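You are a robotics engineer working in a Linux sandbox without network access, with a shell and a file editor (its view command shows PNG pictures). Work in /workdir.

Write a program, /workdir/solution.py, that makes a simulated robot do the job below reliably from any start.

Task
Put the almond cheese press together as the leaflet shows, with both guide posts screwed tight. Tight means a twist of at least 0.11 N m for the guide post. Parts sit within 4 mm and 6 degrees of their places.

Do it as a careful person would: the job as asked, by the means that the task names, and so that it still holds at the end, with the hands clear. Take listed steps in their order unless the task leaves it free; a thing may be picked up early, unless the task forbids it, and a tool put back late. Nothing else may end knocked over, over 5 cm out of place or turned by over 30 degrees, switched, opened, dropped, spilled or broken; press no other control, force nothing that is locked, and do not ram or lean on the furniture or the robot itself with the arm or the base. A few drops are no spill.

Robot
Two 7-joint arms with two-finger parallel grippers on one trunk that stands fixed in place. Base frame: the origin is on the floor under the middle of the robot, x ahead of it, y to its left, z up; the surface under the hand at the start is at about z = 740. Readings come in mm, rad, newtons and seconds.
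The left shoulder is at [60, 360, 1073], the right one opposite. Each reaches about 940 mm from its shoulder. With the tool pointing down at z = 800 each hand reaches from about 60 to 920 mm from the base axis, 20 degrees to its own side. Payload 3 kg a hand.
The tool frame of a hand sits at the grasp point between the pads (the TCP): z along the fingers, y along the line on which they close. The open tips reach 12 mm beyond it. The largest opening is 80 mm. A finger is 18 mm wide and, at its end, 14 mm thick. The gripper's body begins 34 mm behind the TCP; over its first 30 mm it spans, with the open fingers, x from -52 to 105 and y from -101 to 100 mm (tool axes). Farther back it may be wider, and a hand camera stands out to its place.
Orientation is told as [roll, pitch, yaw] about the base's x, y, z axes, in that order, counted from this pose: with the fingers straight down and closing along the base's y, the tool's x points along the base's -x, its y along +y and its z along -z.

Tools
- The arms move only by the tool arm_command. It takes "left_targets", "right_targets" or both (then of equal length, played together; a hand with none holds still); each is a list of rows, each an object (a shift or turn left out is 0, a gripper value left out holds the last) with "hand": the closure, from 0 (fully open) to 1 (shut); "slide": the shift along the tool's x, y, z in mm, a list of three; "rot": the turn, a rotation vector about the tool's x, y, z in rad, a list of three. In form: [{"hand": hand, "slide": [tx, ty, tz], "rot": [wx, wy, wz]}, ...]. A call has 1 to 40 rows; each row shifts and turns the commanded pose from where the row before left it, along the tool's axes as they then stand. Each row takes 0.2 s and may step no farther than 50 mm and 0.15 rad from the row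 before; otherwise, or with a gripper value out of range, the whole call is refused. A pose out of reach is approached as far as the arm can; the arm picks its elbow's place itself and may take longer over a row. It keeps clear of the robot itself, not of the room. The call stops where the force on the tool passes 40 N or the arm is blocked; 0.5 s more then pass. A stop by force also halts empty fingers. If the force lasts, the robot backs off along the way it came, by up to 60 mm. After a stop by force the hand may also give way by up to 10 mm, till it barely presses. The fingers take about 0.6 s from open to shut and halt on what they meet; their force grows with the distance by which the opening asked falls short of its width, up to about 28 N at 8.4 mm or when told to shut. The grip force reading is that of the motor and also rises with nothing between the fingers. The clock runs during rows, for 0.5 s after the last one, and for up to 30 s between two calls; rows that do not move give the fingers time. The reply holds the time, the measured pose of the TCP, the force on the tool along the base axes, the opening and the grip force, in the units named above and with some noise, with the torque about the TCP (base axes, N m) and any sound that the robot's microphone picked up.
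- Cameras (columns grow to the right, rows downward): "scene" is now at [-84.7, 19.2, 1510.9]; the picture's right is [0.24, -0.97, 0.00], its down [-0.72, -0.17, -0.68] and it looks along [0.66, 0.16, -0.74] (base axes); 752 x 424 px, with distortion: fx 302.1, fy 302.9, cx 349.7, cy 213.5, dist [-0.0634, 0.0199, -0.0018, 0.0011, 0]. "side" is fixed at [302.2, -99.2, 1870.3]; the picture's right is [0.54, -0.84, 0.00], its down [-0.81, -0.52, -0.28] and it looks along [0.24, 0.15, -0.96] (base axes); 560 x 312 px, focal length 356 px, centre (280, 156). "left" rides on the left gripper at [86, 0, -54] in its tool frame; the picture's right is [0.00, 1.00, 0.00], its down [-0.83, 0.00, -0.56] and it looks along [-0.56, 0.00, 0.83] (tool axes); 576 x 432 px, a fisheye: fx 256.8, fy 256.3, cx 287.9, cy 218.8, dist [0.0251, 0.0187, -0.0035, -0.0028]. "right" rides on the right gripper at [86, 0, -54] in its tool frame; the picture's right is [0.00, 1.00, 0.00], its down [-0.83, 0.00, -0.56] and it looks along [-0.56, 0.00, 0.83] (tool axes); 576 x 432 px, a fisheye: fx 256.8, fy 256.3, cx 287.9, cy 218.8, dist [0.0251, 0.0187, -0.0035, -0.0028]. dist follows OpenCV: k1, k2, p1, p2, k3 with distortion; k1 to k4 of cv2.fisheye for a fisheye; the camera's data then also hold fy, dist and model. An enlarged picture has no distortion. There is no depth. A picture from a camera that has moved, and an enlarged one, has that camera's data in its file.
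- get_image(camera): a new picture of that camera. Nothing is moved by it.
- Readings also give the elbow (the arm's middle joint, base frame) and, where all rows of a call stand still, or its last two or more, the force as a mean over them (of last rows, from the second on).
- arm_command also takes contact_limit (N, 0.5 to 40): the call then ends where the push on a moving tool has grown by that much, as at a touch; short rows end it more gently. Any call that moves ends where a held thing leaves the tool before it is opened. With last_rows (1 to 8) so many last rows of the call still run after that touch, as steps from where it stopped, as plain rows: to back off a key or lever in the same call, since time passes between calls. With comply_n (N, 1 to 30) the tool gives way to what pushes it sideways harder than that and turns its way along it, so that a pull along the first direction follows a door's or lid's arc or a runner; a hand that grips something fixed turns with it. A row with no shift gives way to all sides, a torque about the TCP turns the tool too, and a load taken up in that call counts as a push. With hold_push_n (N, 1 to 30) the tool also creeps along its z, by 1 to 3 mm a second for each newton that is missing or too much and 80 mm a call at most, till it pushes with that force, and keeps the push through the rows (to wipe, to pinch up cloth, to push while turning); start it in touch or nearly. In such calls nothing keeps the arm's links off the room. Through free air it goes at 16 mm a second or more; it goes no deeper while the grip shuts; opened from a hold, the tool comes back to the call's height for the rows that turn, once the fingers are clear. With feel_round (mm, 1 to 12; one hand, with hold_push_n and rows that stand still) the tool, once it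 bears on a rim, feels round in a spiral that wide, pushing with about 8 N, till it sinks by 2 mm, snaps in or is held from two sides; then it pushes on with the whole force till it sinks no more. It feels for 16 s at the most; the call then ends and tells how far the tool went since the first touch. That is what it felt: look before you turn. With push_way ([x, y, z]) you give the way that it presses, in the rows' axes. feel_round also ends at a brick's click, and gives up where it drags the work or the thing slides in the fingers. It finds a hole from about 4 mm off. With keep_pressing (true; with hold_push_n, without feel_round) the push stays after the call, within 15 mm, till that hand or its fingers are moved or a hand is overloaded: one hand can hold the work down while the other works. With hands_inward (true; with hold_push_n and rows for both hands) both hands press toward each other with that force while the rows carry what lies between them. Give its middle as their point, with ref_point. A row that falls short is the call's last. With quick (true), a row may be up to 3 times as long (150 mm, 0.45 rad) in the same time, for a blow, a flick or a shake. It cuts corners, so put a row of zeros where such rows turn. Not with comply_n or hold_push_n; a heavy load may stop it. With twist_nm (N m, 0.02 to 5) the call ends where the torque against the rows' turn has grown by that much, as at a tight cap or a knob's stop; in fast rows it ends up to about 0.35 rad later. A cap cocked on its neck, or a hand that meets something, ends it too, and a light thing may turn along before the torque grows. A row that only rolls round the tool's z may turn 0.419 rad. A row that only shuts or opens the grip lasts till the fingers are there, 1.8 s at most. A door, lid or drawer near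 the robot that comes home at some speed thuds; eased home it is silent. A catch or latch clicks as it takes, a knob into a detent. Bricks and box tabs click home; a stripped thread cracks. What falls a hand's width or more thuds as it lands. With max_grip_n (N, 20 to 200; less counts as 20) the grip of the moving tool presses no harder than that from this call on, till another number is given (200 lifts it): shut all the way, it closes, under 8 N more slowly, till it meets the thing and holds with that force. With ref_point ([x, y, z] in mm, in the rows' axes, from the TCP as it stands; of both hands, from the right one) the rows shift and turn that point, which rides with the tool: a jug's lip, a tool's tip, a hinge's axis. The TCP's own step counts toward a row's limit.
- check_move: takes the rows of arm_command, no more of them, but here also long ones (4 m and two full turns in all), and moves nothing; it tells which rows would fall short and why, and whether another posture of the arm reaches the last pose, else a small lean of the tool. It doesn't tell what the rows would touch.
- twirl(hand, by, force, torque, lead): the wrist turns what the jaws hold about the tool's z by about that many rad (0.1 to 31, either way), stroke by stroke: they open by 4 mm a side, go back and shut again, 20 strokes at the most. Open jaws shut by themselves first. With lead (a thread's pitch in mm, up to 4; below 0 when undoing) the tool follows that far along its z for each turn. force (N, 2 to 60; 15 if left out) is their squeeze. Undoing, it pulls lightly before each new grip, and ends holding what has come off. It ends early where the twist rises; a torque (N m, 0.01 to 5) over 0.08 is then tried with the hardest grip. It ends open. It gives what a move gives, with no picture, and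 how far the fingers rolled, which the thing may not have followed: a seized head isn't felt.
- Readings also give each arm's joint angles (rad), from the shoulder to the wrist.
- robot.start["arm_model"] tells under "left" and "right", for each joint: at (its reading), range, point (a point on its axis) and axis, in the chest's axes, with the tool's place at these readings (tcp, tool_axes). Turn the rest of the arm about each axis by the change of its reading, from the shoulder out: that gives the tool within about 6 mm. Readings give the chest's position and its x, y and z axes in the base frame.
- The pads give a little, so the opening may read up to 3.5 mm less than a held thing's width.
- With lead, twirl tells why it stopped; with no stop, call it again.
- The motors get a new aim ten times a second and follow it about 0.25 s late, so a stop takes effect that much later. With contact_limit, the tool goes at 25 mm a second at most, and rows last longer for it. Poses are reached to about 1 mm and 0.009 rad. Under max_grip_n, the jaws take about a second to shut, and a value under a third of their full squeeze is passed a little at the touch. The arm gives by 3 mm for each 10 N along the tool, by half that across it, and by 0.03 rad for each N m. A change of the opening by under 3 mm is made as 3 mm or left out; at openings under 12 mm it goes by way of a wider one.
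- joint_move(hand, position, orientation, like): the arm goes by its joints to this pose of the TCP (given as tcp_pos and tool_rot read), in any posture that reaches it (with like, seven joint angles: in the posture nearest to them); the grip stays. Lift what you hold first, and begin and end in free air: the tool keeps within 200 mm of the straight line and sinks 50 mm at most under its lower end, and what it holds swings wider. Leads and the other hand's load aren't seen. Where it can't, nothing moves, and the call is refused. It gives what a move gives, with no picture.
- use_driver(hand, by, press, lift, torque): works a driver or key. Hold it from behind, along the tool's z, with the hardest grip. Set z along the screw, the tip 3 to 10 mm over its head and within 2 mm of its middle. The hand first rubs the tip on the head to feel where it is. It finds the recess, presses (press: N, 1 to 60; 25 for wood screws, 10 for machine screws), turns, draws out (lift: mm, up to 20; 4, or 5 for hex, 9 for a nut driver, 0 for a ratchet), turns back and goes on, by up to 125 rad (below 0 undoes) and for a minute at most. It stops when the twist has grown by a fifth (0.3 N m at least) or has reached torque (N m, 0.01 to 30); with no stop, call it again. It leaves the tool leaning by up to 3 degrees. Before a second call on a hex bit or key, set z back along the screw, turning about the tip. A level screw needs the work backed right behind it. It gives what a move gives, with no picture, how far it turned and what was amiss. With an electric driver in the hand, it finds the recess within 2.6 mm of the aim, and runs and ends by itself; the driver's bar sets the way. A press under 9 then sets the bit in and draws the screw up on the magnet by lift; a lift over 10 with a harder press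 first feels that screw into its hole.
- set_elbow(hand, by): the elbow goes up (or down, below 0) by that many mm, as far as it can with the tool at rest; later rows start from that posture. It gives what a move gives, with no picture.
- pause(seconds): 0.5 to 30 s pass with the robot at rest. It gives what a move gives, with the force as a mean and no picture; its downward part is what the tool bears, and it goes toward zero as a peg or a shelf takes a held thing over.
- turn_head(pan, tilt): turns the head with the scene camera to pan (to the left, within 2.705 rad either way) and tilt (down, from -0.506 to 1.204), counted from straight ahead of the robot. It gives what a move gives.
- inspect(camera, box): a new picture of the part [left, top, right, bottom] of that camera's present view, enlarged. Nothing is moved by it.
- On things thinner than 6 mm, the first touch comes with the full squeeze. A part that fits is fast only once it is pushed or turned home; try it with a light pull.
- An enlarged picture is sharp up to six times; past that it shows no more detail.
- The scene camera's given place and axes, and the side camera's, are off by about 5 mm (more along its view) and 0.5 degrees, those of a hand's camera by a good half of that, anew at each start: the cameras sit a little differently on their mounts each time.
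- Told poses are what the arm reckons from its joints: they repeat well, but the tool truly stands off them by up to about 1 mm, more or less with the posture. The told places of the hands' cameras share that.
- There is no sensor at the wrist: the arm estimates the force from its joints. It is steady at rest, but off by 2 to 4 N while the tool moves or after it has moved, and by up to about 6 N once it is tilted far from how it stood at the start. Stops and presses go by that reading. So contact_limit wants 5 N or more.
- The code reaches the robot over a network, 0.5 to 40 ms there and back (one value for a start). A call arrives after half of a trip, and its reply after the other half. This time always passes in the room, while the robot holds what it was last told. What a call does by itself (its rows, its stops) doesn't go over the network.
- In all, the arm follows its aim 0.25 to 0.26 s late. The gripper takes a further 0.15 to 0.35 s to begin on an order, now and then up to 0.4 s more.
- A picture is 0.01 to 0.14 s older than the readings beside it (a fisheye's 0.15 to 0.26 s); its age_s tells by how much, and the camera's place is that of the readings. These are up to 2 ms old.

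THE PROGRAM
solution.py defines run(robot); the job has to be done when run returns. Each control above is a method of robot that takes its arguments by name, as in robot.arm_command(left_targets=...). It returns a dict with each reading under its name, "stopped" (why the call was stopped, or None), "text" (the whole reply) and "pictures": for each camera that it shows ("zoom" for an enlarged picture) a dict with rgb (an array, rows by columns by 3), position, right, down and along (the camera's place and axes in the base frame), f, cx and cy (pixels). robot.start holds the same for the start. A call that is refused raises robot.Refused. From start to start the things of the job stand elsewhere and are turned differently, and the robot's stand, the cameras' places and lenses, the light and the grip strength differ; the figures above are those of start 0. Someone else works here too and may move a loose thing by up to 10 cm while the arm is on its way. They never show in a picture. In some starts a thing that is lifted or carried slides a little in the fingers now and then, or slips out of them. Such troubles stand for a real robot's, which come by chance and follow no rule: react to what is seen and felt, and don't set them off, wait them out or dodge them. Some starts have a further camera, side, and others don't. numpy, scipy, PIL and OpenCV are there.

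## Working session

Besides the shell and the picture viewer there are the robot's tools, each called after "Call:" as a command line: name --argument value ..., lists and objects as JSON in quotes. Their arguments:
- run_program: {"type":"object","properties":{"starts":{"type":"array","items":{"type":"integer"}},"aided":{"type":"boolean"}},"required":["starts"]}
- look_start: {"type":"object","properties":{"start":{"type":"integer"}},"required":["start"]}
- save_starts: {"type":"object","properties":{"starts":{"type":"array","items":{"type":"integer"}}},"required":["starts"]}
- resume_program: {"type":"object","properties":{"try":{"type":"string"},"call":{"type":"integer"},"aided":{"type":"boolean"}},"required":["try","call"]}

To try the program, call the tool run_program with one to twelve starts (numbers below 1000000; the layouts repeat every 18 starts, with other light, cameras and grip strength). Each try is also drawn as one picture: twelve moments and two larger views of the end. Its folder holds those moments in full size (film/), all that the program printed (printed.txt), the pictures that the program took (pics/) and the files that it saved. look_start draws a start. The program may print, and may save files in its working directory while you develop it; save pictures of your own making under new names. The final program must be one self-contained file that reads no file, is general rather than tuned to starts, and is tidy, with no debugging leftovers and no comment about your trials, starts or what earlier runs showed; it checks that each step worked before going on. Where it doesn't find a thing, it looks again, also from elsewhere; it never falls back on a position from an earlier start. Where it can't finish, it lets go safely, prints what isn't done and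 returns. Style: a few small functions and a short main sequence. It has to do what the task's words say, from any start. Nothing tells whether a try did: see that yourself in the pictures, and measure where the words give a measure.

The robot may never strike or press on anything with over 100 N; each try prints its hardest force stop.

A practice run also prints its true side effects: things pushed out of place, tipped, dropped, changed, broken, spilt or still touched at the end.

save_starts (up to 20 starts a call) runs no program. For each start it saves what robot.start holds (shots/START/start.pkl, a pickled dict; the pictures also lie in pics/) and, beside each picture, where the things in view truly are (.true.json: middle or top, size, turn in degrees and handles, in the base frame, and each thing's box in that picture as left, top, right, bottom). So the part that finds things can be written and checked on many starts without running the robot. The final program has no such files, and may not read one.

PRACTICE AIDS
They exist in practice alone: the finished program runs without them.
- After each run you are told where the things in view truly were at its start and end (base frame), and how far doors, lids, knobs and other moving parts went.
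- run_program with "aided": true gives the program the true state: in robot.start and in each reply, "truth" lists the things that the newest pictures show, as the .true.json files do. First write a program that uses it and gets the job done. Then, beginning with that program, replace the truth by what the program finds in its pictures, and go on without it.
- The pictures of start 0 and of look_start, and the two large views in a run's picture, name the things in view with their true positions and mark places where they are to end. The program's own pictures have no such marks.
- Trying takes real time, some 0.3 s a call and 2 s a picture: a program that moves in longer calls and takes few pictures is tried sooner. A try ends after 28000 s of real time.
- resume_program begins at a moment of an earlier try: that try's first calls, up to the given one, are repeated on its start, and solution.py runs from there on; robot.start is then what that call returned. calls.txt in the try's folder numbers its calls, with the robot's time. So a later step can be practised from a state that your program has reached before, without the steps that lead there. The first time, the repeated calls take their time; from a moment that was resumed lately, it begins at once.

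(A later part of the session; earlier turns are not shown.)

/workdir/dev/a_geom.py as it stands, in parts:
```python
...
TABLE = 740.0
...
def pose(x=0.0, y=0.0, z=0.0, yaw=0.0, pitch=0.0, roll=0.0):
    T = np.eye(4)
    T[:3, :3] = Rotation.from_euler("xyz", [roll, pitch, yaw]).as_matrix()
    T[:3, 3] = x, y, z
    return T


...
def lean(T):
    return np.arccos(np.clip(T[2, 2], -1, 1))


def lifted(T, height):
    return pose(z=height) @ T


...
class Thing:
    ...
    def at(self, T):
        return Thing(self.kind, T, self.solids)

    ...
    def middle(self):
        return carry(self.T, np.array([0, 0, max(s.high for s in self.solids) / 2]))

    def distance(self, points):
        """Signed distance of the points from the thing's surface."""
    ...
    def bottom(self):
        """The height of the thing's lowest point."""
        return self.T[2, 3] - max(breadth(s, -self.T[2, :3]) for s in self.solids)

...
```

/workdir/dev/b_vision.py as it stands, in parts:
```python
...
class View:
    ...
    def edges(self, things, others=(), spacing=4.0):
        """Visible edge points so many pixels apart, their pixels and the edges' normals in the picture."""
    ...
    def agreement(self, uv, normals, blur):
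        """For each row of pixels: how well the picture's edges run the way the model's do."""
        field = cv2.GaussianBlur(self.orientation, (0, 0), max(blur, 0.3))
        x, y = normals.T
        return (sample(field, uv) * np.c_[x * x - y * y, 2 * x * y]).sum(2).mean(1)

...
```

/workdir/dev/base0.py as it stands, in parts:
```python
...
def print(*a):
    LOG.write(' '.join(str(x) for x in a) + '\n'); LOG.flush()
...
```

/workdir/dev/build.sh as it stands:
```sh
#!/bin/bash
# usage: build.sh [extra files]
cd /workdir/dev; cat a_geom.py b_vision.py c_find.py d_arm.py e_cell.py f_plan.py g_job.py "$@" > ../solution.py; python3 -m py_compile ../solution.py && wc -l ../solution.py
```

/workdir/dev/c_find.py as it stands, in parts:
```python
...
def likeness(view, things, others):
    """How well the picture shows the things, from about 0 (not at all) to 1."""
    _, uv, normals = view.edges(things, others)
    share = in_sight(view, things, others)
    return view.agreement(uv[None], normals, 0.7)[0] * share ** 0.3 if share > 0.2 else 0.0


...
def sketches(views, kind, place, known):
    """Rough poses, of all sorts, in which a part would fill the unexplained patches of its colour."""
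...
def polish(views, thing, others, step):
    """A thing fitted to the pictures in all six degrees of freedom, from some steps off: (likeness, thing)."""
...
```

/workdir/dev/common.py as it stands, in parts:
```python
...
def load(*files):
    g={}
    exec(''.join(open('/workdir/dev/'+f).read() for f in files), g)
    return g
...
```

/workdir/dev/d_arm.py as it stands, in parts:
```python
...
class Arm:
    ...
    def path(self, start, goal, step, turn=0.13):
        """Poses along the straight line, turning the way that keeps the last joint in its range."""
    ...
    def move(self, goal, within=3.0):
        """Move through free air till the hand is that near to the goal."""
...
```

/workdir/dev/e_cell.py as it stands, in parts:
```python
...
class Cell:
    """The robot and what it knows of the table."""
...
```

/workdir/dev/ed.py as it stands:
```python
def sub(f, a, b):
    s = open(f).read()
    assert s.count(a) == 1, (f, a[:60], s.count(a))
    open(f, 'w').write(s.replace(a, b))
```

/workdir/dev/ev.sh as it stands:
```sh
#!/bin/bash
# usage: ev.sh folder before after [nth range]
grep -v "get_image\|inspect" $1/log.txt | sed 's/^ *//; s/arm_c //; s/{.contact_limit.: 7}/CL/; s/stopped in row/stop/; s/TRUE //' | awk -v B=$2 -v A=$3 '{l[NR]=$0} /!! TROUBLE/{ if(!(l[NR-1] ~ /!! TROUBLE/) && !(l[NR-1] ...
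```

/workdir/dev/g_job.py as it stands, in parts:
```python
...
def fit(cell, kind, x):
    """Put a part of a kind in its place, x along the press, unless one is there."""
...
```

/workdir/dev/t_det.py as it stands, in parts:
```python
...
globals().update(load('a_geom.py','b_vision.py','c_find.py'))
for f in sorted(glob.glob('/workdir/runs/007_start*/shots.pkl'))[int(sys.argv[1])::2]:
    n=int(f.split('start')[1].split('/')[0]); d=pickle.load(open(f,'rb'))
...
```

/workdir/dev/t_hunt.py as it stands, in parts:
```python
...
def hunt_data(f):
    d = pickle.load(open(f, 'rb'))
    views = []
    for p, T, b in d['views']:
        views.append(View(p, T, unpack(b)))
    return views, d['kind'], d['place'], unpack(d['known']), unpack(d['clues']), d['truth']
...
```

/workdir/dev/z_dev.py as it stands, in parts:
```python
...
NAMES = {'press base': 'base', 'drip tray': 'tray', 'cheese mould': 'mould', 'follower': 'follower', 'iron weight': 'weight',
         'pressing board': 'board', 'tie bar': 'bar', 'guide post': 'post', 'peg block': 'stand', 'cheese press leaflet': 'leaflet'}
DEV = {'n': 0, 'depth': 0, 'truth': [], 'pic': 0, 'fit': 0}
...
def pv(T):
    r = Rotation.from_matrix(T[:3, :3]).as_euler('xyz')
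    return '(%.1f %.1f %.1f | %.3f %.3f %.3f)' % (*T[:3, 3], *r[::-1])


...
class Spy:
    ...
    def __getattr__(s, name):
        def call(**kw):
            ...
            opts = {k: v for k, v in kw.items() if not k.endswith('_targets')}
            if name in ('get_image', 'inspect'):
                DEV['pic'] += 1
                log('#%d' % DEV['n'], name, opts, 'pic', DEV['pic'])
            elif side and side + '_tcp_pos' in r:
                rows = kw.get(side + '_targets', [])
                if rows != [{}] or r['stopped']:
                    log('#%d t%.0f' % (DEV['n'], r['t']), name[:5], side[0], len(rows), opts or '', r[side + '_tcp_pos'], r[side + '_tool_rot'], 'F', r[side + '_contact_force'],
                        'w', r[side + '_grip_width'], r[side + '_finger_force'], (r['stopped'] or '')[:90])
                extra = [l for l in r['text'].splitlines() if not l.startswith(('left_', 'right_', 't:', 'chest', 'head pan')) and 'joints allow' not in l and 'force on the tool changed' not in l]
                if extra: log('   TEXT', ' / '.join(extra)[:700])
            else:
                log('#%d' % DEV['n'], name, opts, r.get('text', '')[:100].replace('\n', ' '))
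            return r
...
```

```bash
cd /workdir/dev; cat x4.py; python3 - <<'E'
from ed import sub
sub('z_dev.py', "'w', r[side + '_grip_width'], r[side + '_finger_force'], (r['stopped'] or '')[:90])", "'w', r[side + '_grip_width'], 'q', np.round(r[side + '_joint angles'], 1)[:3], (r['stopped'] or '')[:90])")
E
cat > x5.py <<'E'

def _run(robot):
    cell = DEV['cell'] = Cell(robot)
    L, R = cell.arms
    q = lambda a: print(a.side, pv(a.T), np.array(a.q), a.elbow)
    rd = Arm.read
    def read(s, reply):
        s.q, s.elbow = reply[s.side + '_joint angles'], reply[s.side + '_elbow']
        return rd(s, reply)
    Arm.read = read
    for arm in cell.arms:
        arm.move(lifted(arm.T, max(0, 1080 - arm.T[2, 3])))
        arm.move(arm.home); q(arm); arm.q0 = list(arm.q)
    for arm in cell.arms:
        s = arm.sign
        for k in range(4):
            for T in (pose(660, 130 * s, 980, -1.6 * s), pose(400, -100 * s, 930, -1.5 * s), pose(660, 130 * s, 980, -1.0 * s), arm.home):
                try: arm.move(T)
                except Trouble as e: print(e)
                q(arm)
        r = arm.robot.joint_move(hand=arm.side, position=arm.home[:3, 3].tolist(), orientation=[0, 0, 0.6 * s], like=arm.q0)
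        arm.read(r); print(r['t'], r['text'][-300:]); q(arm)
        r = arm.robot.check_move(**{arm.side + '_targets': [{'slide': [0, -900 * s, 100]}, {'slide': [-500, 0, 0]}]})
        print(r)
E
./build.sh z_dev.py x5.py
```

```text
_align = align
def align(views, base, sigma, mount, pivot=np.eye(4)):
    fix = _align(views, base, sigma, mount, pivot)
    if sigma[0]:
        vs = [corrected(v, fix) for v in views]
        _, _, q = _refine(vs, [base], base.T, sigma, [], (1.2, 0.7), mount, pivot)
        m, free, q2 = _refine(vs, [base], base.T, sigma, [], (2, 1.2, 0.7), [5, 5, 5, .007, .007, .007], pivot)
        print('CAL q %.2f %.2f' % (q, q2), 'free', (inv(pivot) @ free @ pivot)[:3, 3], vs_truth(base).split('err')[1])
    return fix


def _run(robot):
    calibrate(Cell(robot))
1532 ../solution.py
```

Call:
run_program --starts '[0]' --aided true

```text
start 0: the program ran to its end; ended at 138 s after 47 calls; force stops 0; side effects: none; picture: runs/017_start0/film.png
truly, at the start (base frame, mm): press base middle [638.0, 63.0, 759.0], turned -77.0 degrees; drip tray middle [465.0, 455.0, 752.0], turned -114.0 degrees; cheese mould middle [604.0, -254.0, 767.0], turned -11.0 degrees; follower middle [527.0, -140.0, 777.0], turned 106.0 degrees; iron weight middle [752.0, -123.0, 755.0], turned -111.0 degrees; cheese mould middle [738.0, -231.0, 767.0], turned 41.0 degrees; follower middle [457.0, -13.0, 777.0], turned -167.0 degrees; iron weight middle [863.0, -240.0, 755.0], turned 145.0 degrees; pressing board middle [771.0, 67.0, 761.0], turned -88.0 degrees; tie bar middle [454.0, 147.0, 748.0], turned -109.0 degrees; guide post middle [626.0, 397.0, 838.0], turned -89.0 degrees; guide post middle [626.0, 333.0, 838.0], turned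 -89.0 degrees; peg block middle [626.0, 365.0, 754.0], turned -89.0 degrees; carrying knob middle [633.0, 530.0, 792.0], turned -90.0 degrees; yellow stick lid middle [593.0, 630.0, 804.0], turned 0.0 degrees; teal stick lid middle [551.0, 630.0, 804.0], turned 0.0 degrees
truly, at the end (base frame, mm): press base middle [638.0, 63.0, 759.0], turned -77.0 degrees; drip tray middle [465.0, 455.0, 752.0], turned -114.0 degrees; cheese mould middle [604.0, -254.0, 767.0], turned -11.0 degrees; follower middle [527.0, -140.0, 777.0], turned 106.0 degrees; iron weight middle [752.0, -123.0, 755.0], turned -111.0 degrees; cheese mould middle [738.0, -231.0, 767.0], turned 41.0 degrees; follower middle [457.0, -13.0, 777.0], turned -167.0 degrees; iron weight middle [863.0, -240.0, 755.0], turned 145.0 degrees; pressing board middle [771.0, 67.0, 761.0], turned -88.0 degrees; tie bar middle [454.0, 147.0, 748.0], turned -109.0 degrees; guide post middle [626.0, 397.0, 838.0], turned -89.0 degrees; guide post middle [626.0, 333.0, 838.0], turned -89.0 degrees; teal stick lid middle [551.0, 630.0, 804.0], turned 0.0 degrees; yellow stick lid middle [593.0, 630.0, 804.0], turned 0.0 degrees; pink stick lid middle [636.0, 630.0, 804.0], turned 0.0 degrees
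stopped': None, 'text': 'right hand would fall short: row 1, 2 (row 1: the arm is stretched; short by 92.0 mm and 0.0 rad; no clear posture reaches the last pose from here)', 'right hand would fall short': 'row 1, 2 (row 1: the arm is stretched; short by 92.0 mm and 0.0 rad; no clear posture reaches the last pose from here)', 'truth': [{'name': 'press base', 'centre': [638.0, 63.0, 759.0], 'size': [244.0, 112.0, 39.0], 'yaw': -77.0, 'tilt': 0, 'foot_top_z': [740.0, 779.0]}, {'name': 'drip tray', 'centre': [465.0, 455.0, 752.0], 'size': [153.0, 79.0, 24.0], 'yaw': -114.0, 'tilt': 0, 'foot_top_z': [740.0, 764.0]}, {'name': 'cheese mould', 'centre': [604.0, -254.0, 767.0], 'size': [58.0, 58.0, 55.0], 'yaw': -11.0, 'tilt': 0, 'foot_top_z': [740.0, 795.0]}, {'name': 'follower', 'centre': [527.0, -140.0, 777.0], 'size': [49.0, 49.0, 75.0], 'yaw': 106.0, 'tilt': 0, 'foot_top_z': [740.0, 815.0]}, {'name': 'iron weight', 'centre': [752.0, -123.0, 755.0], 'size': [54.0, 54.0, 31.0], 'yaw': -111.0, 'tilt': 0, 'foot_top_z': [740.0, 771.0]}, {'name': 'cheese mould', 'centre': [738.0, -231.0, 767.0], 'size': [58.0, 58.0, 55.0], 'yaw': 41.0, 'tilt': 0, 'foot_top_z': [740.0, 795.0]}, {'name': 'follower', 'centre': [457.0, -13.0, 777.0], 'size': [49.0, 49.0, 75.0], 'yaw': -167.0, 'tilt': 0, 'foot_top_z': [740.0, 815.0]}, {'name': 'iron weight', 'centre': [863.0, -240.0, 755.0], 'size': [54.0, 54.0, 31.0], 'yaw': 145.0, 'tilt': 0, 'foot_top_z': [740.0, 771.0]}, {'name': 'pressing board', 'centre': [771.0, 67.0, 761.0], 'size': [240.0, 52.0, 42.0], 'yaw': -88.0, 'tilt': 0, 'foot_top_z': [740.0, 782.0]}, {'name': 'tie bar', 'centre': [454.0, 147.0, 748.0], 'size': [232.0, 30.0, 16.0], 'yaw': -109.0, 'tilt': 0, 'foot_top_z': [740.0, 756.0]}, {'name': 'guide post', 'centre': [626.0, 397.0, 838.0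], 'size': [20.0, 20.0, 169.0], 'yaw': -89.0, 'tilt': 0, 'foot_top_z': [754.0, 923.0]}, {'name': 'guide post', 'centre': [626.0, 333.0, 838.0], 'size': [20.0, 20.0, 169.0], 'yaw': -89.0, 'tilt': 0, 'foot_top_z': [754.0, 923.0]}, {'name': 'teal stick lid', 'centre': [551.0, 630.0, 804.0], 'size': [30.0, 54.0, 104.0], 'yaw': 0.0, 'tilt': 0, 'foot_top_z': [752.0, 856.0]}, {'name': 'yellow stick lid', 'centre': [593.0, 630.0, 804.0], 'size': [30.0, 54.0, 104.0], 'yaw': 0.0, 'tilt': 0, 'foot_top_z': [752.0, 856.0]}, {'name': 'pink stick lid', 'centre': [636.0, 630.0, 804.0], 'size': [30.0, 54.0, 104.0], 'yaw': 0.0, 'tilt': 0, 'foot_top_z': [752.0, 856.0]}], 'pictures': {}}
real 178 s cpu 1 s
```

```bash
cd /workdir; cut -c1-330 runs/017_start0/printed.txt
```

```text
left (329.9 710.5 1100.0 | 0.597 0.000 0.002) [-0.42 -0.38 -0.45  2.35 -0.18  1.14 -0.17] [0.9, 373.0, 1394.0]
right (330.1 -709.7 1099.5 | -0.598 0.005 0.007) [-0.25 -0.41 -0.6   2.35 -0.24  1.16 -0.11] [-14.1, -389.0, 1390.2]
left (662.0 130.5 980.9 | -1.597 0.000 -0.003) [ 0.3   0.38  0.07  1.79 -0.03  0.98 -1.21] [243.1, 297.2, 1336.0]
left (400.1 -99.6 929.0 | -1.505 0.001 0.007) [ 0.67  0.26  0.27  2.13 -0.11  0.76 -0.49] [170.7, 244.0, 1357.0]
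left (659.0 131.4 979.2 | -0.996 0.000 -0.007) [ 0.37  0.37 -0.01  1.81  0.01  0.97 -0.64] [238.9, 291.1, 1337.9]
left (328.9 709.7 1099.5 | 0.597 -0.004 -0.004) [-0.3  -0.41 -0.56  2.36 -0.23  1.15 -0.13] [-11.9, 383.0, 1390.9]
left (659.9 130.1 981.3 | -1.595 0.000 -0.002) [ 0.43  0.37 -0.07  1.8   0.03  0.97 -1.25] [235.9, 285.2, 1337.9]
left (399.6 -98.8 929.7 | -1.505 -0.002 0.007) [ 0.8   0.25  0.14  2.13 -0.06  0.75 -0.53] [162.0, 238.9, 1359.0]
left (659.7 130.2 978.3 | -0.998 -0.002 -0.009) [ 0.48  0.38 -0.13  1.8   0.07  0.97 -0.68] [235.9, 280.2, 1336.1]
left (329.7 710.3 1101.4 | 0.599 -0.005 0.002) [-0.18 -0.44 -0.66  2.35 -0.29  1.16 -0.08] [-24.0, 395.0, 1387.1]
left (661.5 129.8 981.0 | -1.602 0.003 -0.005) [ 0.55  0.39 -0.21  1.79  0.09  0.98 -1.29] [233.9, 273.0, 1335.9]
left (400.4 -100.1 928.2 | -1.499 -0.003 0.009) [ 0.93  0.26  0.01  2.13 -0.01  0.75 -0.56] [154.9, 232.0, 1357.7]
left (659.8 129.4 980.0 | -0.998 0.002 -0.005) [ 0.59  0.39 -0.26  1.8   0.12  0.98 -0.71] [231.0, 269.0, 1335.9]
left (330.1 710.6 1098.8 | 0.600 -0.002 0.001) [-0.07 -0.47 -0.75  2.35 -0.35  1.18 -0.03] [-34.8, 409.0, 1382.1]
left (660.2 129.2 981.3 | -1.600 0.004 0.000) [ 0.7   0.4  -0.38  1.8   0.17  0.98 -1.34] [227.1, 258.0, 1334.9]
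left (399.5 -99.3 931.0 | -1.503 0.002 0.002) [ 1.09  0.26 -0.15  2.13  0.05  0.76 -0.61] [145.0, 226.1, 1358.2]
left (660.3 129.8 978.3 | -0.999 -0.007 -0.010) [ 0.75  0.41 -0.43  1.8   0.22  0.98 -0.77] [226.1, 253.2, 1333.3]
left (329.0 710.4 1101.0 | 0.598 -0.006 0.003) [ 0.04 -0.55 -0.84  2.34 -0.43  1.21  0.04] [-54.2, 426.9, 1372.0]
70.1 0.16, -0.01]
right_grip_width: 79.9
right_finger_force: 0.0
right_joint angles: [-0.257, -0.415, -0.597, 2.351, -0.248, 1.155, -0.11]
right_elbow: [-15.0, -387.9, 1389.9]
chest position: [0.1, 0.1, 1073.1]
chest axes: [[1.0, 0.0, 0.0], [0.0, 1.0, 0.0], [0.0, 0.0, 1.0]]
head pan, tilt: [0.237, 0.829]
left (330.1 709.9 1099.4 | 0.597 0.002 0.004) [-0.42 -0.38 -0.45  2.35 -0.18  1.14 -0.17] [2.0, 373.1, 1393.9]
{'stopped': None, 'text': 'left hand would fall short: row 1, 2 (row 1: the arm is stretched; short by 92.0 mm and 0.0 rad; no clear posture reaches the last pose from here)', 'left hand would fall short': 'row 1, 2 (row 1: the arm is stretched; short by 92.0 mm and 0.0 rad; no clear posture reaches the last pose from here)', 't
right (660.3 -129.5 979.0 | 1.603 0.000 0.002) [ 0.48  0.38 -0.12  1.8   0.06  0.97 -1.27] [236.0, -279.8, 1336.1]
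right (400.8 100.1 930.1 | 1.496 0.004 -0.002) [ 0.85  0.26  0.09  2.12 -0.04  0.76 -0.54] [160.1, -235.1, 1358.0]
right (660.8 -129.4 978.7 | 1.000 -0.007 0.007) [ 0.53  0.38 -0.18  1.8   0.09  0.97 -0.69] [234.0, -276.2, 1336.1]
right (329.4 -710.3 1100.2 | -0.599 0.002 0.000) [-0.13 -0.46 -0.7   2.35 -0.31  1.17 -0.06] [-29.1, -402.0, 1385.0]
right (659.6 -129.1 980.6 | 1.602 0.001 0.000) [ 0.58  0.38 -0.23  1.8   0.1   0.97 -1.3 ] [230.8, -270.9, 1336.0]
right (400.0 100.5 930.7 | 1.504 0.000 0.000) [ 0.99  0.26 -0.05  2.12  0.02  0.76 -0.58] [152.0, -229.2, 1358.0]
right (658.9 -131.1 980.2 | 0.998 -0.002 0.005) [ 0.64  0.39 -0.31  1.8   0.15  0.97 -0.73] [229.0, -265.0, 1336.1]
right (330.4 -709.1 1100.1 | -0.602 -0.003 0.002) [-0.01 -0.51 -0.8   2.35 -0.39  1.19  0.01] [-44.9, -418.0, 1377.3]
right (659.7 -130.5 980.9 | 1.602 -0.002 0.005) [ 0.74  0.4  -0.42  1.8   0.2   0.99 -1.36] [224.9, -255.1, 1334.0]
right (400.4 100.7 930.5 | 1.501 -0.003 0.003) [ 1.18  0.26 -0.26  2.12  0.1   0.77 -0.64] [138.7, -220.0, 1357.0]
right (659.6 -130.5 980.3 | 1.002 0.000 0.005) [ 0.8   0.41 -0.48  1.8   0.23  0.99 -0.78] [223.0, -247.8, 1333.2]
right (330.5 -709.8 1100.2 | -0.604 0.001 -0.009) [ 0.1  -0.57 -0.89  2.33 -0.47  1.23  0.07] [-59.0, -437.0, 1368.0]
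right (658.2 -129.2 980.1 | 1.604 0.005 0.000) [ 0.9   0.44 -0.6   1.8   0.28  0.99 -1.41] [218.0, -235.3, 1331.0]
right (400.0 99.6 930.5 | 1.501 -0.007 -0.002) [ 1.41  0.28 -0.48  2.13  0.19  0.76 -0.7 ] [124.0, -209.9, 1356.0]
right (659.2 -129.2 981.2 | 1.004 0.002 0.005) [ 0.95  0.46 -0.66  1.79  0.33  1.01 -0.84] [217.1, -229.3, 1327.9]
right (330.5 -709.6 1100.3 | -0.602 -0.005 -0.002) [ 0.23 -0.67 -0.97  2.33 -0.57  1.28  0.15] [-79.9, -463.0, 1349.9]
138.4 .11]
right_grip_width: 79.9
right_finger_force: 0.0
right_joint angles: [-0.267, -0.415, -0.588, 2.354, -0.246, 1.147, -0.112]
right_elbow: [-13.8, -387.1, 1390.0]
chest position: [0.2, 0.2, 1073.1]
chest axes: [[1.0, 0.0, -0.0001], [0.0, 1.0, 0.0], [0.0001, 0.0, 1.0]]
head pan, tilt: [0.237, 0.829]
right (330.6 -710.4 1100.0 | -0.600 -0.003 0.001) [-0.27 -0.41 -0.59  2.35 -0.25  1.15 -0.11] [-13.8, -387.1, 1390.0]
{'stopped': None, 'text': 'right hand would fall short: row 1, 2 (row 1: the arm is stretched; short by 92.0 mm and 0.0 rad; no clear posture reaches the last pose from here)', 'right hand would fall short': 'row 1, 2 (row 1: the arm is stretched; short by 92.0 mm and 0.0 rad; no clear posture reaches the last pose from here)', 
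real 178 s cpu 1 s
```

```bash
cd /workdir/dev; cat > t_flip.py <<'E'
from t_hunt import *
import glob
files = ['012_start13/hunt040','013_start10/hunt037','013_start11/hunt027','013_start13/hunt037','013_start15/hunt037','014_start101/hunt119','014_start102/hunt148','014_start102/hunt156','014_start104/hunt024','014_start104/hunt137',
 '014_start105/hunt104','014_start105/hunt146','014_start105/hunt215','014_start106/hunt139','014_start110/hunt071','014_start110/hunt079','014_start111/hunt024']
import os
cache = pickle.load(open('/tmp/flip.pkl','rb')) if os.path.exists('/tmp/flip.pkl') else {}
def twin(t):
    return t.at(t.T @ pose(z=t.solids[0].high if t.kind in ('board',) else max(s.high for s in t.solids), roll=np.pi))
def ev(view, t, others, blur, spacing):
    _, uv, n = view.edges([t], others, spacing)
    if len(uv) == 0: return 0, 0
    return view.agreement(uv[None], n, blur)[0] * len(uv), len(uv)
for f in files:
    p = glob.glob('/workdir/runs/' + f + '.pkl')
    if not p: print('missing', f); continue
    try: views, kind, place, known, clues, truth = hunt_data(p[0])
    except Exception as e: print(f, e); continue
    if f not in cache:
        known2 = [t for t in known if t.distance(np.r_[place, TABLE][None]) < 350]
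        things = sketches(views, kind, place, known2) + clues
        for step, keep in ((5, 10), (3, 3), (1.5, 1)):
            fits = sorted((polish(views, thing, known2, step) for thing in things), key=lambda fit: -fit[0])
            things = [thing for _, thing in fits[:keep]]
        cache[f] = things[0].T; pickle.dump(cache, open('/tmp/flip.pkl','wb'))
    a = Thing(kind, cache[f])
    q = min((q for q in truth if NAMES.get(q['name']) == kind), key=lambda q: norm(a.middle - q['centre']))
    print(f, kind, 'true tilt', q['tilt'], q['centre'])
    for t in (a, polish(views, twin(a), known, 1.5)[1]):
        E = np.array([ev(v, t, known, 0.3, 1.0) for v in views]).sum(0)
        print('    tilt %3.0f' % np.degrees(lean(t.T)), t.middle.round(0), 'bottom %.1f' % (t.bottom() - TABLE), 'like %.3f' % np.mean([likeness(v, [t], known) for v in views]), 'sum %.0f n %d' % tuple(E), [round(E[0] - k * E[1]) for k in (0.1, 0.2, 0.3, 0.4)])
E
python3 t_flip.py
```

```text
012_start13/hunt040 post true tilt 90 [691.0, 412.0, 750.0]
    tilt  90 [691. 413. 750.] bottom 0.1 like 0.708 sum 650 n 1071 [543, 436, 328, 221]
    tilt  89 [693. 413. 751.] bottom -1.3 like 0.652 sum 633 n 1023 [531, 429, 326, 224]
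013_start10/hunt037 post true tilt 90 [484.0, 339.0, 750.0]
    tilt  90 [483. 337. 751.] bottom 0.1 like 0.726 sum 710 n 1081 [602, 494, 386, 278]
    tilt  90 [484. 339. 751.] bottom 0.3 like 0.615 sum 627 n 1024 [524, 422, 319, 217]
013_start11/hunt027 board true tilt 0 [357.0, -150.0, 761.0]
    tilt   0 [ 356. -149.  761.] bottom -0.9 like 0.887 sum 284 n 324 [251, 219, 186, 154]
    tilt 179 [ 355. -148.  733.] bottom -28.2 like 0.885 sum 151 n 171 [134, 117, 100, 83]
013_start13/hunt037 post true tilt 0 [747.0, 283.0, 824.0]
    tilt 180 [746. 283. 819.] bottom -6.0 like 0.486 sum 463 n 869 [376, 289, 202, 115]
    tilt   0 [746. 283. 824.] bottom -0.6 like 0.573 sum 662 n 1125 [550, 437, 325, 212]
013_start15/hunt037 post true tilt 95 [727.0, 233.0, 781.0]
    tilt  95 [728. 233. 782.] bottom 26.3 like 0.598 sum 617 n 1082 [509, 401, 293, 185]
    tilt  85 [728. 236. 782.] bottom 25.4 like 0.549 sum 610 n 1143 [495, 381, 267, 153]
014_start101/hunt119 mould true tilt 6 [704.0, 129.0, 800.0]
    tilt   7 [704. 131. 800.] bottom 29.8 like 0.698 sum 667 n 850 [582, 497, 412, 327]
    tilt 173 [704. 131. 800.] bottom 29.5 like 0.677 sum 356 n 466 [310, 263, 216, 170]
014_start102/hunt148 board true tilt 0 [466.0, 14.0, 761.0]
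    tilt 179 [466.  13. 735.] bottom -26.2 like 0.872 sum 595 n 680 [527, 459, 391, 323]
    tilt   1 [466.  13. 761.] bottom -1.0 like 0.845 sum 980 n 1275 [853, 725, 598, 470]
014_start102/hunt156 board true tilt 0 [466.0, 14.0, 761.0]
    tilt 179 [466.  13. 735.] bottom -26.1 like 0.861 sum 876 n 1006 [776, 675, 575, 474]
    tilt   1 [466.  13. 760.] bottom -1.3 like 0.850 sum 1531 n 1949 [1336, 1141, 946, 751]
014_start104/hunt024 board true tilt 0 [799.0, 129.0, 761.0]
    tilt 179 [798. 130. 735.] bottom -26.3 like 0.865 sum 818 n 928 [725, 632, 539, 447]
    tilt   1 [798. 130. 760.] bottom -1.0 like 0.847 sum 1519 n 1895 [1330, 1140, 951, 761]
014_start104/hunt137 follower true tilt 101 [591.0, 53.0, 759.0]
    tilt 100 [590.  53. 758.] bottom -1.6 like 0.692 sum 576 n 823 [494, 411, 329, 247]
    tilt  74 [593.  59. 758.] bottom -15.2 like 0.217 sum 195 n 955 [99, 4, -92, -187]
014_start105/hunt104 mould true tilt 7 [693.0, 125.0, 801.0]
    tilt   7 [691. 123. 802.] bottom 30.6 like 0.682 sum 705 n 919 [613, 521, 429, 337]
    tilt 171 [691. 124. 801.] bottom 29.1 like 0.653 sum 369 n 518 [318, 266, 214, 162]
014_start105/hunt146 mould true tilt 73 [515.0, 89.0, 775.0]
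    tilt 106 [513.  88. 775.] bottom -0.9 like 0.862 sum 546 n 630 [483, 420, 357, 294]
    tilt  73 [513.  88. 775.] bottom -1.0 like 0.816 sum 738 n 890 [649, 560, 471, 382]
014_start105/hunt215 follower true tilt 0 [545.0, -117.0, 777.0]
    tilt   0 [ 545. -118.  777.] bottom 1.2 like 0.779 sum 833 n 1062 [727, 621, 514, 408]
    tilt 166 [ 545. -118.  779.] bottom -0.4 like 0.099 sum 74 n 687 [6, -63, -132, -200]
014_start106/hunt139 follower true tilt 0 [903.0, -91.0, 777.0]
    tilt   0 [902. -91. 776.] bottom 0.2 like 0.713 sum 710 n 952 [615, 520, 425, 330]
    tilt 173 [904. -90. 784.] bottom 5.4 like 0.131 sum 71 n 549 [17, -38, -93, -148]
014_start110/hunt071 tray true tilt 0 [642.0, 406.0, 752.0]
    tilt 179 [643. 405. 751.] bottom -1.8 like 0.745 sum 564 n 729 [491, 418, 345, 272]
    tilt   1 [643. 406. 751.] bottom -2.2 like 0.634 sum 1365 n 2134 [1152, 938, 725, 511]
014_start110/hunt079 tray true tilt 0 [642.0, 406.0, 752.0]
    tilt 178 [644. 406. 750.] bottom -4.0 like 0.735 sum 519 n 731 [446, 373, 300, 227]
    tilt   1 [643. 406. 751.] bottom -2.7 like 0.655 sum 1455 n 2203 [1234, 1014, 794, 574]
014_start111/hunt024 board true tilt 0 [763.0, -5.0, 761.0]
    tilt 179 [762.  -6. 735.] bottom -26.5 like 0.850 sum 806 n 909 [715, 624, 534, 443]
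    tilt   1 [761.  -6. 760.] bottom -1.1 like 0.834 sum 1455 n 1834 [1272, 1089, 905, 722]
```

```bash
cd /workdir; dev/ev.sh runs/014_start101 22 0 1 1; dev/ev.sh runs/014_start107 14 0 1 1; cat dev/t_stat.py
```

```text
----- 1
fit108 base(709.0 91.3 739.7 | 1.649 0.000 0.000) d [-0.20 -0.07 -0.33 | 0.0000 0.0000 0.0010] q 0.55 like 0.53 [708.0, 93.0] z[740.0, 779.0] yaw -86.0 tilt 0 err [ 0.99 -1.69]
fit109 base(742.9 88.2 739.9 | 1.674 0.000 0.000) d [-0.28 0.05 -0.07 | 0.0000 0.0000 0.0016] q 0.26 like 0.07 [708.0, 93.0] z[740.0, 779.0] yaw -86.0 tilt 0 err [34.88 -4.78]
fit110 base(706.0 128.2 739.6 | 1.645 0.000 0.000) d [-0.36 -0.09 -0.40 | 0.0000 0.0000 0.0020] q 0.32 like 0.13 [708.0, 93.0] z[740.0, 779.0] yaw -86.0 tilt 0 err [-1.98 35.15]
fit111 base(674.9 91.3 740.1 | 1.626 0.000 0.000) d [-0.23 -0.02 0.12 | 0.0000 0.0000 -0.0014] q 0.20 like 0.02 [708.0, 93.0] z[740.0, 779.0] yaw -86.0 tilt 0 err [-33.06  -1.71]
fit112 base(710.9 57.7 739.7 | 1.642 0.000 0.000) d [0.18 -0.53 -0.31 | 0.0000 0.0000 -0.0004] q 0.32 like 0.17 [708.0, 93.0] z[740.0, 779.0] yaw -86.0 tilt 0 err [  2.92 -35.27]
LOADED mould shift [ 0.09 -0.2 ] like 0.52 sight 0.62 off-like [0.07 0.13 0.03 0.17]
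> bring_down right (706.3 130.3 770.0 | 0.863 0.000 0.000) 20
#318 t628 r 1  [702.7, 127.3, 847.9] [0.003, -0.124, 0.869] F [1.2, 1.2, 1.0] w 57.4 25.1 
#319 t629 r 1  [703.9, 125.8, 847.0] [0.002, -0.122, 0.86] F [2.3, 0.7, 0.8] w 57.4 25.3 
#320 t630 r 1  [703.2, 126.9, 847.5] [-0.004, -0.129, 0.86] F [2.2, 0.5, 1.2] w 57.4 24.8 
#321 t631 r 3  [703.3, 127.0, 837.0] [-0.004, -0.129, 0.86] F [1.3, 0.6, 1.5] w 57.4 24.6 
#322 t633 r 10 CL [703.4, 127.4, 816.7] [-0.005, -0.127, 0.861] F [1.1, 0.8, 1.4] w 57.1 25.1 stop 10 (right hand): the force on the tool changed by as much as was asked; the
= bring_down 3.325327082234935
> check_hold right
fit113 mould(705.6 130.9 773.7 | 0.861 -0.002 -0.000) d [0.30 0.03 0.39 | 0.0005 0.0004 0.0001] q 0.44 like 0.25 [702.0, 126.0] z[773.0, 831.0] yaw -3.0 tilt 2 err [3.56 4.87]
fit114 mould(704.9 130.0 772.8 | 0.861 0.028 -0.002) d [0.55 0.00 -0.40 | -0.0012 0.0010 -0.0002] q 0.50 like 0.36 [702.0, 126.0] z[773.0, 831.0] yaw -3.0 tilt 2 err [2.88 4.04]
hold mould [4.88 -0.03 -2.57 | 0.0009 0.0074 -0.0001] [702.0, 126.0] z[773.0, 831.0] yaw -3.0 tilt 2 err [2.88 4.04]
> release right
#325 t635 r 1  [702.2, 127.1, 816.6] [-0.003, -0.129, 0.861] F [1.2, 1.1, 1.5] w 72.2 0.1 
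#326 t636 r 2  [702.2, 126.9, 876.0] [-0.003, -0.127, 0.86] F [1.6, 0.7, 0.1] w 72.2 0.1 
> check_seat  right mould(704.9 130.0 772.8 | 0.861 0.028 -0.002) (706.3 130.3 770.0 | 0.863 0.000 0.000)
fit115 mould(707.0 133.9 768.9 | 0.863 0.022 0.002) d [-1.26 0.27 0.42 | 0.0024 0.0224 0.0003] q 0.43 like 0.29 [704.0, 129.0] z[769.0, 832.0] yaw -3.0 tilt 6 err [3.02 4.91]
!! TROUBLE the mould is not seen in its place
----- 1
fit97 base(660.5 196.8 740.2 | 1.518 0.000 0.000) d [-0.42 -0.26 0.15 | 0.0000 0.0000 -0.0063] q 0.43 like 0.26 [657.0, 163.0] z[740.0, 779.0] yaw -93.0 tilt 0 err [ 3.5  33.77]
fit98 base(625.1 164.5 740.1 | 1.526 0.000 0.000) d [-0.15 -0.36 0.13 | 0.0000 0.0000 0.0014] q 0.20 like -0.01 [657.0, 163.0] z[740.0, 779.0] yaw -93.0 tilt 0 err [-31.89   1.54]
fit99 base(656.4 120.3 739.9 | 1.515 0.000 0.000) d [0.16 -0.61 -0.10 | 0.0000 0.0000 0.0053] q 0.37 like 0.20 [657.0, 163.0] z[740.0, 779.0] yaw -93.0 tilt 0 err [ -0.62 -42.67]
LOADED mould shift [0.06 0.1 ] like 0.59 sight 0.59 off-like [ 0.08  0.27 -0.01  0.2 ]
> bring_down left (658.7 125.3 770.0 | -0.829 0.000 0.000) 20
#256 t539 l 1  [654.9, 130.0, 847.9] [0.002, -0.131, -0.831] F [-0.1, -0.6, -0.7] w 57.6 24.3 
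#257 t540 l 3  [654.5, 130.1, 837.9] [0.002, -0.131, -0.831] F [1.0, -0.2, -0.3] w 57.6 24.1 
#258 t543 l 11 CL [654.7, 129.6, 816.4] [0.003, -0.131, -0.831] F [0.9, -0.7, -0.5] w 57.6 24.4 stop 10 (left hand): the force on the tool changed by as much as was asked; the 
= bring_down 2.6074328489744403
> release left
#259 t544 l 1  [654.7, 129.6, 816.4] [0.003, -0.131, -0.831] F [0.6, -0.9, -0.6] w 71.5 0.1 
#260 t545 l 2  [654.5, 129.8, 876.4] [0.003, -0.131, -0.831] F [-1.4, -0.6, -0.2] w 71.5 0.0 
> check_seat  left mould(658.7 125.2 772.6 | -0.831 0.001 0.002) (658.7 125.3 770.0 | -0.829 0.000 0.000)
fit100 mould(661.8 119.9 766.1 | -0.828 0.004 0.014) d [0.11 0.18 -0.90 | 0.0139 0.0042 0.0001] q 0.45 like 0.33 [655.0, 128.0] z[770.0, 831.0] yaw 18.0 tilt 6 err [ 6.82 -8.13]
!! TROUBLE the mould is not seen in its place
import sys, re, numpy as np, collections
np.set_printoptions(precision=1, suppress=True, linewidth=200)
for d in sys.argv[1:]:
    L = [l.strip() for l in open(d + '/log.txt')]
    holds = collections.defaultdict(list); side = None; sights = []; downs = []
    for i, l in enumerate(L):
        if l.startswith('> check_hold'): side = l.split()[-1]
        if l.startswith('hold') and l.split()[1] in ('post', 'mould', 'follower', 'weight'):
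            holds[side].append([float(x) for x in l.split('[')[1].split()[:3]])
        if l.startswith('> sight'):
            kind = re.search(r'\) (\w+)\(', l.split('))')[1] and ') ' + l.split(')) ')[1]).group(1); arm = l.split()[3][0]
            fits = []
            for m in L[i + 1:]:
                if m.startswith('>'): break
                if m.startswith('fit') and 'err' in m: fits.append(m)
            if len(fits) > 1: sights.append('%s:%s%s' % (arm, kind[:2], np.array([float(x) for x in fits[1].split('err [')[1].rstrip(']').split()])))
        if l.startswith('= bring_down'): downs.append(float(l.split()[-1]))
    print(d, [l for l in L if l.startswith('corr')][0][5:].replace("'", '')[:110])
    print('   hold', {k: np.median(v, 0) for k, v in holds.items()}, 'downs', np.round(downs).astype(int)[:30])
    print('   ', ' '.join(sights[:13]))
```

```bash
cd /workdir; dev/ev.sh runs/014_start106 12 0 1 1 | cut -c1-260; grep -h -A1 " twirl " runs/01[34]_*/log.txt | grep TEXT | sed 's/^ *TEXT//' | cut -c1-330 | sed 's/[0-9.]* rad/N rad/' | sort | uniq -c | sort -rn | head -20; grep -A2 " twirl " runs/014_start106/log.txt | cut -c1-700
```

```text
----- 1
#115 t168 l 1  [664.3, 306.6, 974.4] [0.004, 0.0, -0.851] F [-1.5, 0.1, 0.6] w 34.2 0.0 
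#116 t172 l 21 CL [664.6, 307.3, 913.8] [-0.002, -0.007, -0.852] F [-0.2, -0.2, 1.1] w 34.2 0.2 
#117 t236 twirl l 0 {'hand': 'left', 'by': 30, 'force': 20, 'torque': 0.18, 'lead': 1.25} [664.2, 307.7, 911.1] [0.0, -0.016, 2.28] F [-1.1, 0.2, -0.3] w 31.4 0.0 
TEXT fingers rolled: 18.85 / strokes: 7
#118 t300 twirl l 0 {'hand': 'left', 'by': 30, 'force': 20, 'torque': 0.18, 'lead': 1.25} [666.6, 308.4, 909.1] [-0.005, -0.012, -2.923] F [-0.2, -0.7, 1.1] w 0.0 28.8 the grip shut on nothing
TEXT fingers rolled: 8.186 / strokes: 6 / stopped: the grip shut on nothing
> release left
#119 t302 l 1  [666.6, 308.5, 909.1] [-0.005, -0.012, -2.923] F [0.3, -0.5, 1.1] w 34.0 0.0 
#120 t302 l 2  [666.3, 308.6, 969.2] [-0.005, -0.01, -2.923] F [-0.3, -0.9, -0.9] w 34.0 0.1 
fit44 base(659.9 215.5 740.0 | 1.345 0.000 0.000) d [0.41 0.22 -0.00 | 0.0000 0.0000 -0.0062] q 0.43 like 0.48 [650.0, 218.0] z[740.0, 779.0] yaw -110.0 tilt 0 err [ 9.86 -2.46]
> check_seat  left post(682.3 313.0 766.0 | 1.345 0.000 0.000) (682.3 313.0 766.0 | 1.345 0.000 0.000)
fit45 post(682.7 312.6 767.2 | 1.345 0.007 0.009) d [-0.30 -0.49 2.72 | 0.0085 0.0071 -0.0000] q 0.85 like 0.63 [684.0, 312.0] z[766.0, 935.0] yaw -95.0 tilt 0 err [-1.32  0.59]
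!! TROUBLE the post is not tight
     11  fingers rolled: 6.353 / strokes: 5 / stopped: the twist at the wrist rose to the torque asked for
     11  fingers rolled: 18.675 / strokes: 7
      4  fingers rolled: 18.85 / strokes: 7
      4  fingers rolled: 18.5 / strokes: 7
      4  fingers rolled: 18.326 / strokes: 7
      2  fingers rolled: 7.034 / strokes: 5 / stopped: the twist at the wrist rose to the torque asked for
      2  fingers rolled: 5.69 / strokes: 4 / stopped: the twist at the wrist rose to the torque asked for
      2  fingers rolled: 18.151 / strokes: 7
      2  fingers rolled: 0.035 / strokes: 2 / stopped: the twist at the wrist rose to the torque asked for
      1  fingers rolled: 8.587 / strokes: 4 / stopped: the grip shut on nothing
      1  fingers rolled: 8.186 / strokes: 6 / stopped: the grip shut on nothing
      1  fingers rolled: 7.435 / strokes: 5 / stopped: the twist at the wrist rose to the torque asked for
      1  fingers rolled: 6.964 / strokes: 5 / stopped: the twist at the wrist rose to the torque asked for
      1  fingers rolled: 6.789 / strokes: 5 / stopped: the twist at the wrist rose to the torque asked for
      1  fingers rolled: 6.178 / strokes: 5 / stopped: the twist at the wrist rose to the torque asked for
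      1  fingers rolled: 6.161 / strokes: 4 / stopped: the twist at the wrist rose to the torque asked for
      1  fingers rolled: 5.969 / strokes: 4 / stopped: the twist at the wrist rose to the torque asked for
      1  fingers rolled: 5.707 / strokes: 4 / stopped: the twist at the wrist rose to the torque asked for
      1  fingers rolled: 5.637 / strokes: 4 / stopped: the twist at the wrist rose to the torque asked for
    #117 t236 twirl l 0 {'hand': 'left', 'by': 30, 'force': 20, 'torque': 0.18, 'lead': 1.25} [664.2, 307.7, 911.1] [0.0, -0.016, 2.28] F [-1.1, 0.2, -0.3] w 31.4 0.0 
       TEXT fingers rolled: 18.85 / strokes: 7
    #118 t300 twirl l 0 {'hand': 'left', 'by': 30, 'force': 20, 'torque': 0.18, 'lead': 1.25} [666.6, 308.4, 909.1] [-0.005, -0.012, -2.923] F [-0.2, -0.7, 1.1] w 0.0 28.8 the grip shut on nothing
       TEXT fingers rolled: 8.186 / strokes: 6 / stopped: the grip shut on nothing
    > release left
--
    #137 t337 twirl l 0 {'hand': 'left', 'by': 30, 'force': 20, 'torque': 0.18, 'lead': 1.25} [684.6, 314.3, 909.2] [0.001, 0.0, -1.101] F [-0.8, -0.7, 1.5] w 31.4 0.0 the twist at the wrist rose to the torque asked for
       TEXT fingers rolled: 0.035 / strokes: 2 / stopped: the twist at the wrist rose to the torque asked for
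    > release left
--
    #188 t460 twirl r 0 {'hand': 'right', 'by': 30, 'force': 20, 'torque': 0.18, 'lead': 1.25} [614.8, 122.7, 909.7] [0.007, 0.007, -1.131] F [-0.2, 0.4, 0.0] w 31.4 0.0 
       TEXT fingers rolled: 18.326 / strokes: 7
    #189 t505 twirl r 0 {'hand': 'right', 'by': 30, 'force': 20, 'torque': 0.18, 'lead': 1.25} [614.0, 122.6, 908.6] [0.0, -0.005, 2.22] F [-0.8, -0.1, -0.7] w 31.4 0.1 the twist at the wrist rose to the torque asked for
       TEXT fingers rolled: 7.034 / strokes: 5 / stopped: the twist at the wrist rose to the torque asked for
    > release right
```

```bash
cd /workdir; cat > solution.py <<'E'
def run(robot):
    def base():
        r = robot.get_image(camera='scene')
        return [(q['centre'], q['yaw']) for q in r['truth'] if q['name'] in ('press base', 'guide post')]
    def tw(**k):
        r = robot.twirl(hand='left', lead=1.25, **k)
        print(k, 't', r['t'], r['left_tcp_pos'], r['left_torque'], r.get('fingers rolled'), r.get('strokes'), r['stopped'], base())
        return r['stopped']
    print(base())
    for _ in range(4):
        if tw(by=30, force=20, torque=0.07): break
    for _ in range(4):
        tw(by=0.2, force=60, torque=0.17)
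    tw(by=0.2, force=60, torque=0.25)
    tw(by=0.2, force=60, torque=0.35)
E
```

```text
(no output)
```

Call:
resume_program --try "runs/014_start106" --call 116 --aided true

```text
start 106: the program ran to its end; ended at 338 s after 17 calls; force stops 0; side effects: none; picture: runs/018_start106/film.png
truly, at the start (base frame, mm): press base middle [658.0, 206.0, 759.0], turned -94.0 degrees; drip tray middle [408.0, 390.0, 752.0], turned -98.0 degrees; cheese mould middle [645.0, 11.0, 767.0], turned -53.0 degrees; follower middle [394.0, 76.0, 777.0], turned 148.0 degrees; iron weight middle [582.0, -226.0, 755.0], turned -26.0 degrees; cheese mould middle [869.0, -181.0, 767.0], turned 90.0 degrees; follower middle [827.0, -55.0, 777.0], turned 171.0 degrees; iron weight middle [694.0, -86.0, 755.0], turned -60.0 degrees; pressing board middle [789.0, 224.0, 761.0], turned -91.0 degrees; tie bar middle [421.0, 182.0, 748.0], turned 8.0 degrees; guide post middle [667.0, 500.0, 838.0], turned -115.0 degrees; guide post middle [640.0, 443.0, 838.0], turned -115.0 degrees; peg block middle [654.0, 472.0, 754.0], turned -115.0 degrees; carrying knob middle [633.0, 630.0, 792.0], turned -90.0 degrees; cheese press leaflet middle [931.0, 228.0, 873.0], turned -90.0 degrees; yellow stick lid middle [593.0, 730.0, 804.0], turned 0.0 degrees
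truly, at the end (base frame, mm): press base middle [642.0, 208.0, 759.0], turned -103.0 degrees; drip tray middle [408.0, 390.0, 752.0], turned -98.0 degrees; cheese mould middle [645.0, 11.0, 767.0], turned -53.0 degrees; follower middle [394.0, 76.0, 777.0], turned 148.0 degrees; iron weight middle [582.0, -226.0, 755.0], turned -26.0 degrees; cheese mould middle [869.0, -181.0, 767.0], turned 90.0 degrees; follower middle [827.0, -55.0, 777.0], turned 171.0 degrees; iron weight middle [694.0, -86.0, 755.0], turned -60.0 degrees; pressing board middle [451.0, -77.0, 761.0], turned -120.0 degrees; tie bar middle [421.0, 182.0, 748.0], turned 8.0 degrees; guide post middle [667.0, 500.0, 838.0], turned -115.0 degrees; guide post middle [664.0, 305.0, 851.0], turned -88.0 degrees; peg block middle [654.0, 472.0, 754.0], turned -115.0 degrees; cheese press leaflet middle [931.0, 228.0, 873.0], turned -90.0 degrees; carrying knob middle [633.0, 630.0, 792.0], turned -90.0 degrees; pink stick lid middle [679.0, 730.0, 804.0], turned 0.0 degrees
[([658.0, 206.0, 759.0], -94.0), ([667.0, 500.0, 838.0], -115.0), ([665.0, 306.0, 856.0], -79.0)]
{'by': 30, 'force': 20, 'torque': 0.07} t 234.8 [665.1, 307.3, 910.3] [-0.03, 0.05, -0.12] 18.85 7 None [([658.0, 207.0, 759.0], -94.0), ([667.0, 500.0, 838.0], -115.0), ([664.0, 307.0, 852.0], -83.0)]
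{'by': 30, 'force': 20, 'torque': 0.07} t 269.7 [664.8, 307.8, 909.6] [0.13, 0.08, -0.19] 5.445 4 the twist at the wrist rose to the torque asked for [([657.0, 207.0, 759.0], -94.0), ([667.0, 500.0, 838.0], -115.0), ([664.0, 307.0, 851.0], -69.0)]
{'by': 0.2, 'force': 60, 'torque': 0.17} t 283.0 [665.2, 307.5, 909.6] [-0.05, 0.08, -0.01] 0.017 2 the twist at the wrist rose to the torque asked for [([656.0, 207.0, 759.0], -95.0), ([667.0, 500.0, 838.0], -115.0), ([664.0, 307.0, 851.0], -78.0)]
{'by': 0.2, 'force': 60, 'torque': 0.17} t 295.4 [665.3, 307.4, 909.5] [-0.11, -0.08, -0.1] 0.017 2 the twist at the wrist rose to the torque asked for [([651.0, 207.0, 759.0], -98.0), ([667.0, 500.0, 838.0], -115.0), ([664.0, 306.0, 851.0], -80.0)]
{'by': 0.2, 'force': 60, 'torque': 0.17} t 307.9 [665.4, 306.6, 910.0] [0.04, -0.05, -0.16] 0.017 2 the twist at the wrist rose to the torque asked for [([644.0, 207.0, 759.0], -102.0), ([667.0, 500.0, 838.0], -115.0), ([664.0, 305.0, 851.0], -85.0)]
{'by': 0.2, 'force': 60, 'torque': 0.17} t 320.3 [665.8, 305.9, 910.0] [0.06, 0.05, -0.28] 0.017 2 the twist at the wrist rose to the torque asked for [([642.0, 208.0, 759.0], -103.0), ([667.0, 500.0, 838.0], -115.0), ([664.0, 305.0, 851.0], -88.0)]
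{'by': 0.2, 'force': 60, 'torque': 0.25} t 332.4 [666.0, 305.8, 910.1] [0.12, -0.02, -0.2] 0.017 2 the twist at the wrist rose to the torque asked for [([642.0, 208.0, 759.0], -103.0), ([667.0, 500.0, 838.0], -115.0), ([664.0, 305.0, 851.0], -88.0)]
{'by': 0.2, 'force': 60, 'torque': 0.35} t 338.1 [665.9, 305.7, 910.1] [-0.1, -0.15, -0.1] 0.209 1 None [([642.0, 208.0, 759.0], -103.0), ([667.0, 500.0, 838.0], -115.0), ([664.0, 305.0, 851.0], -88.0)]
```

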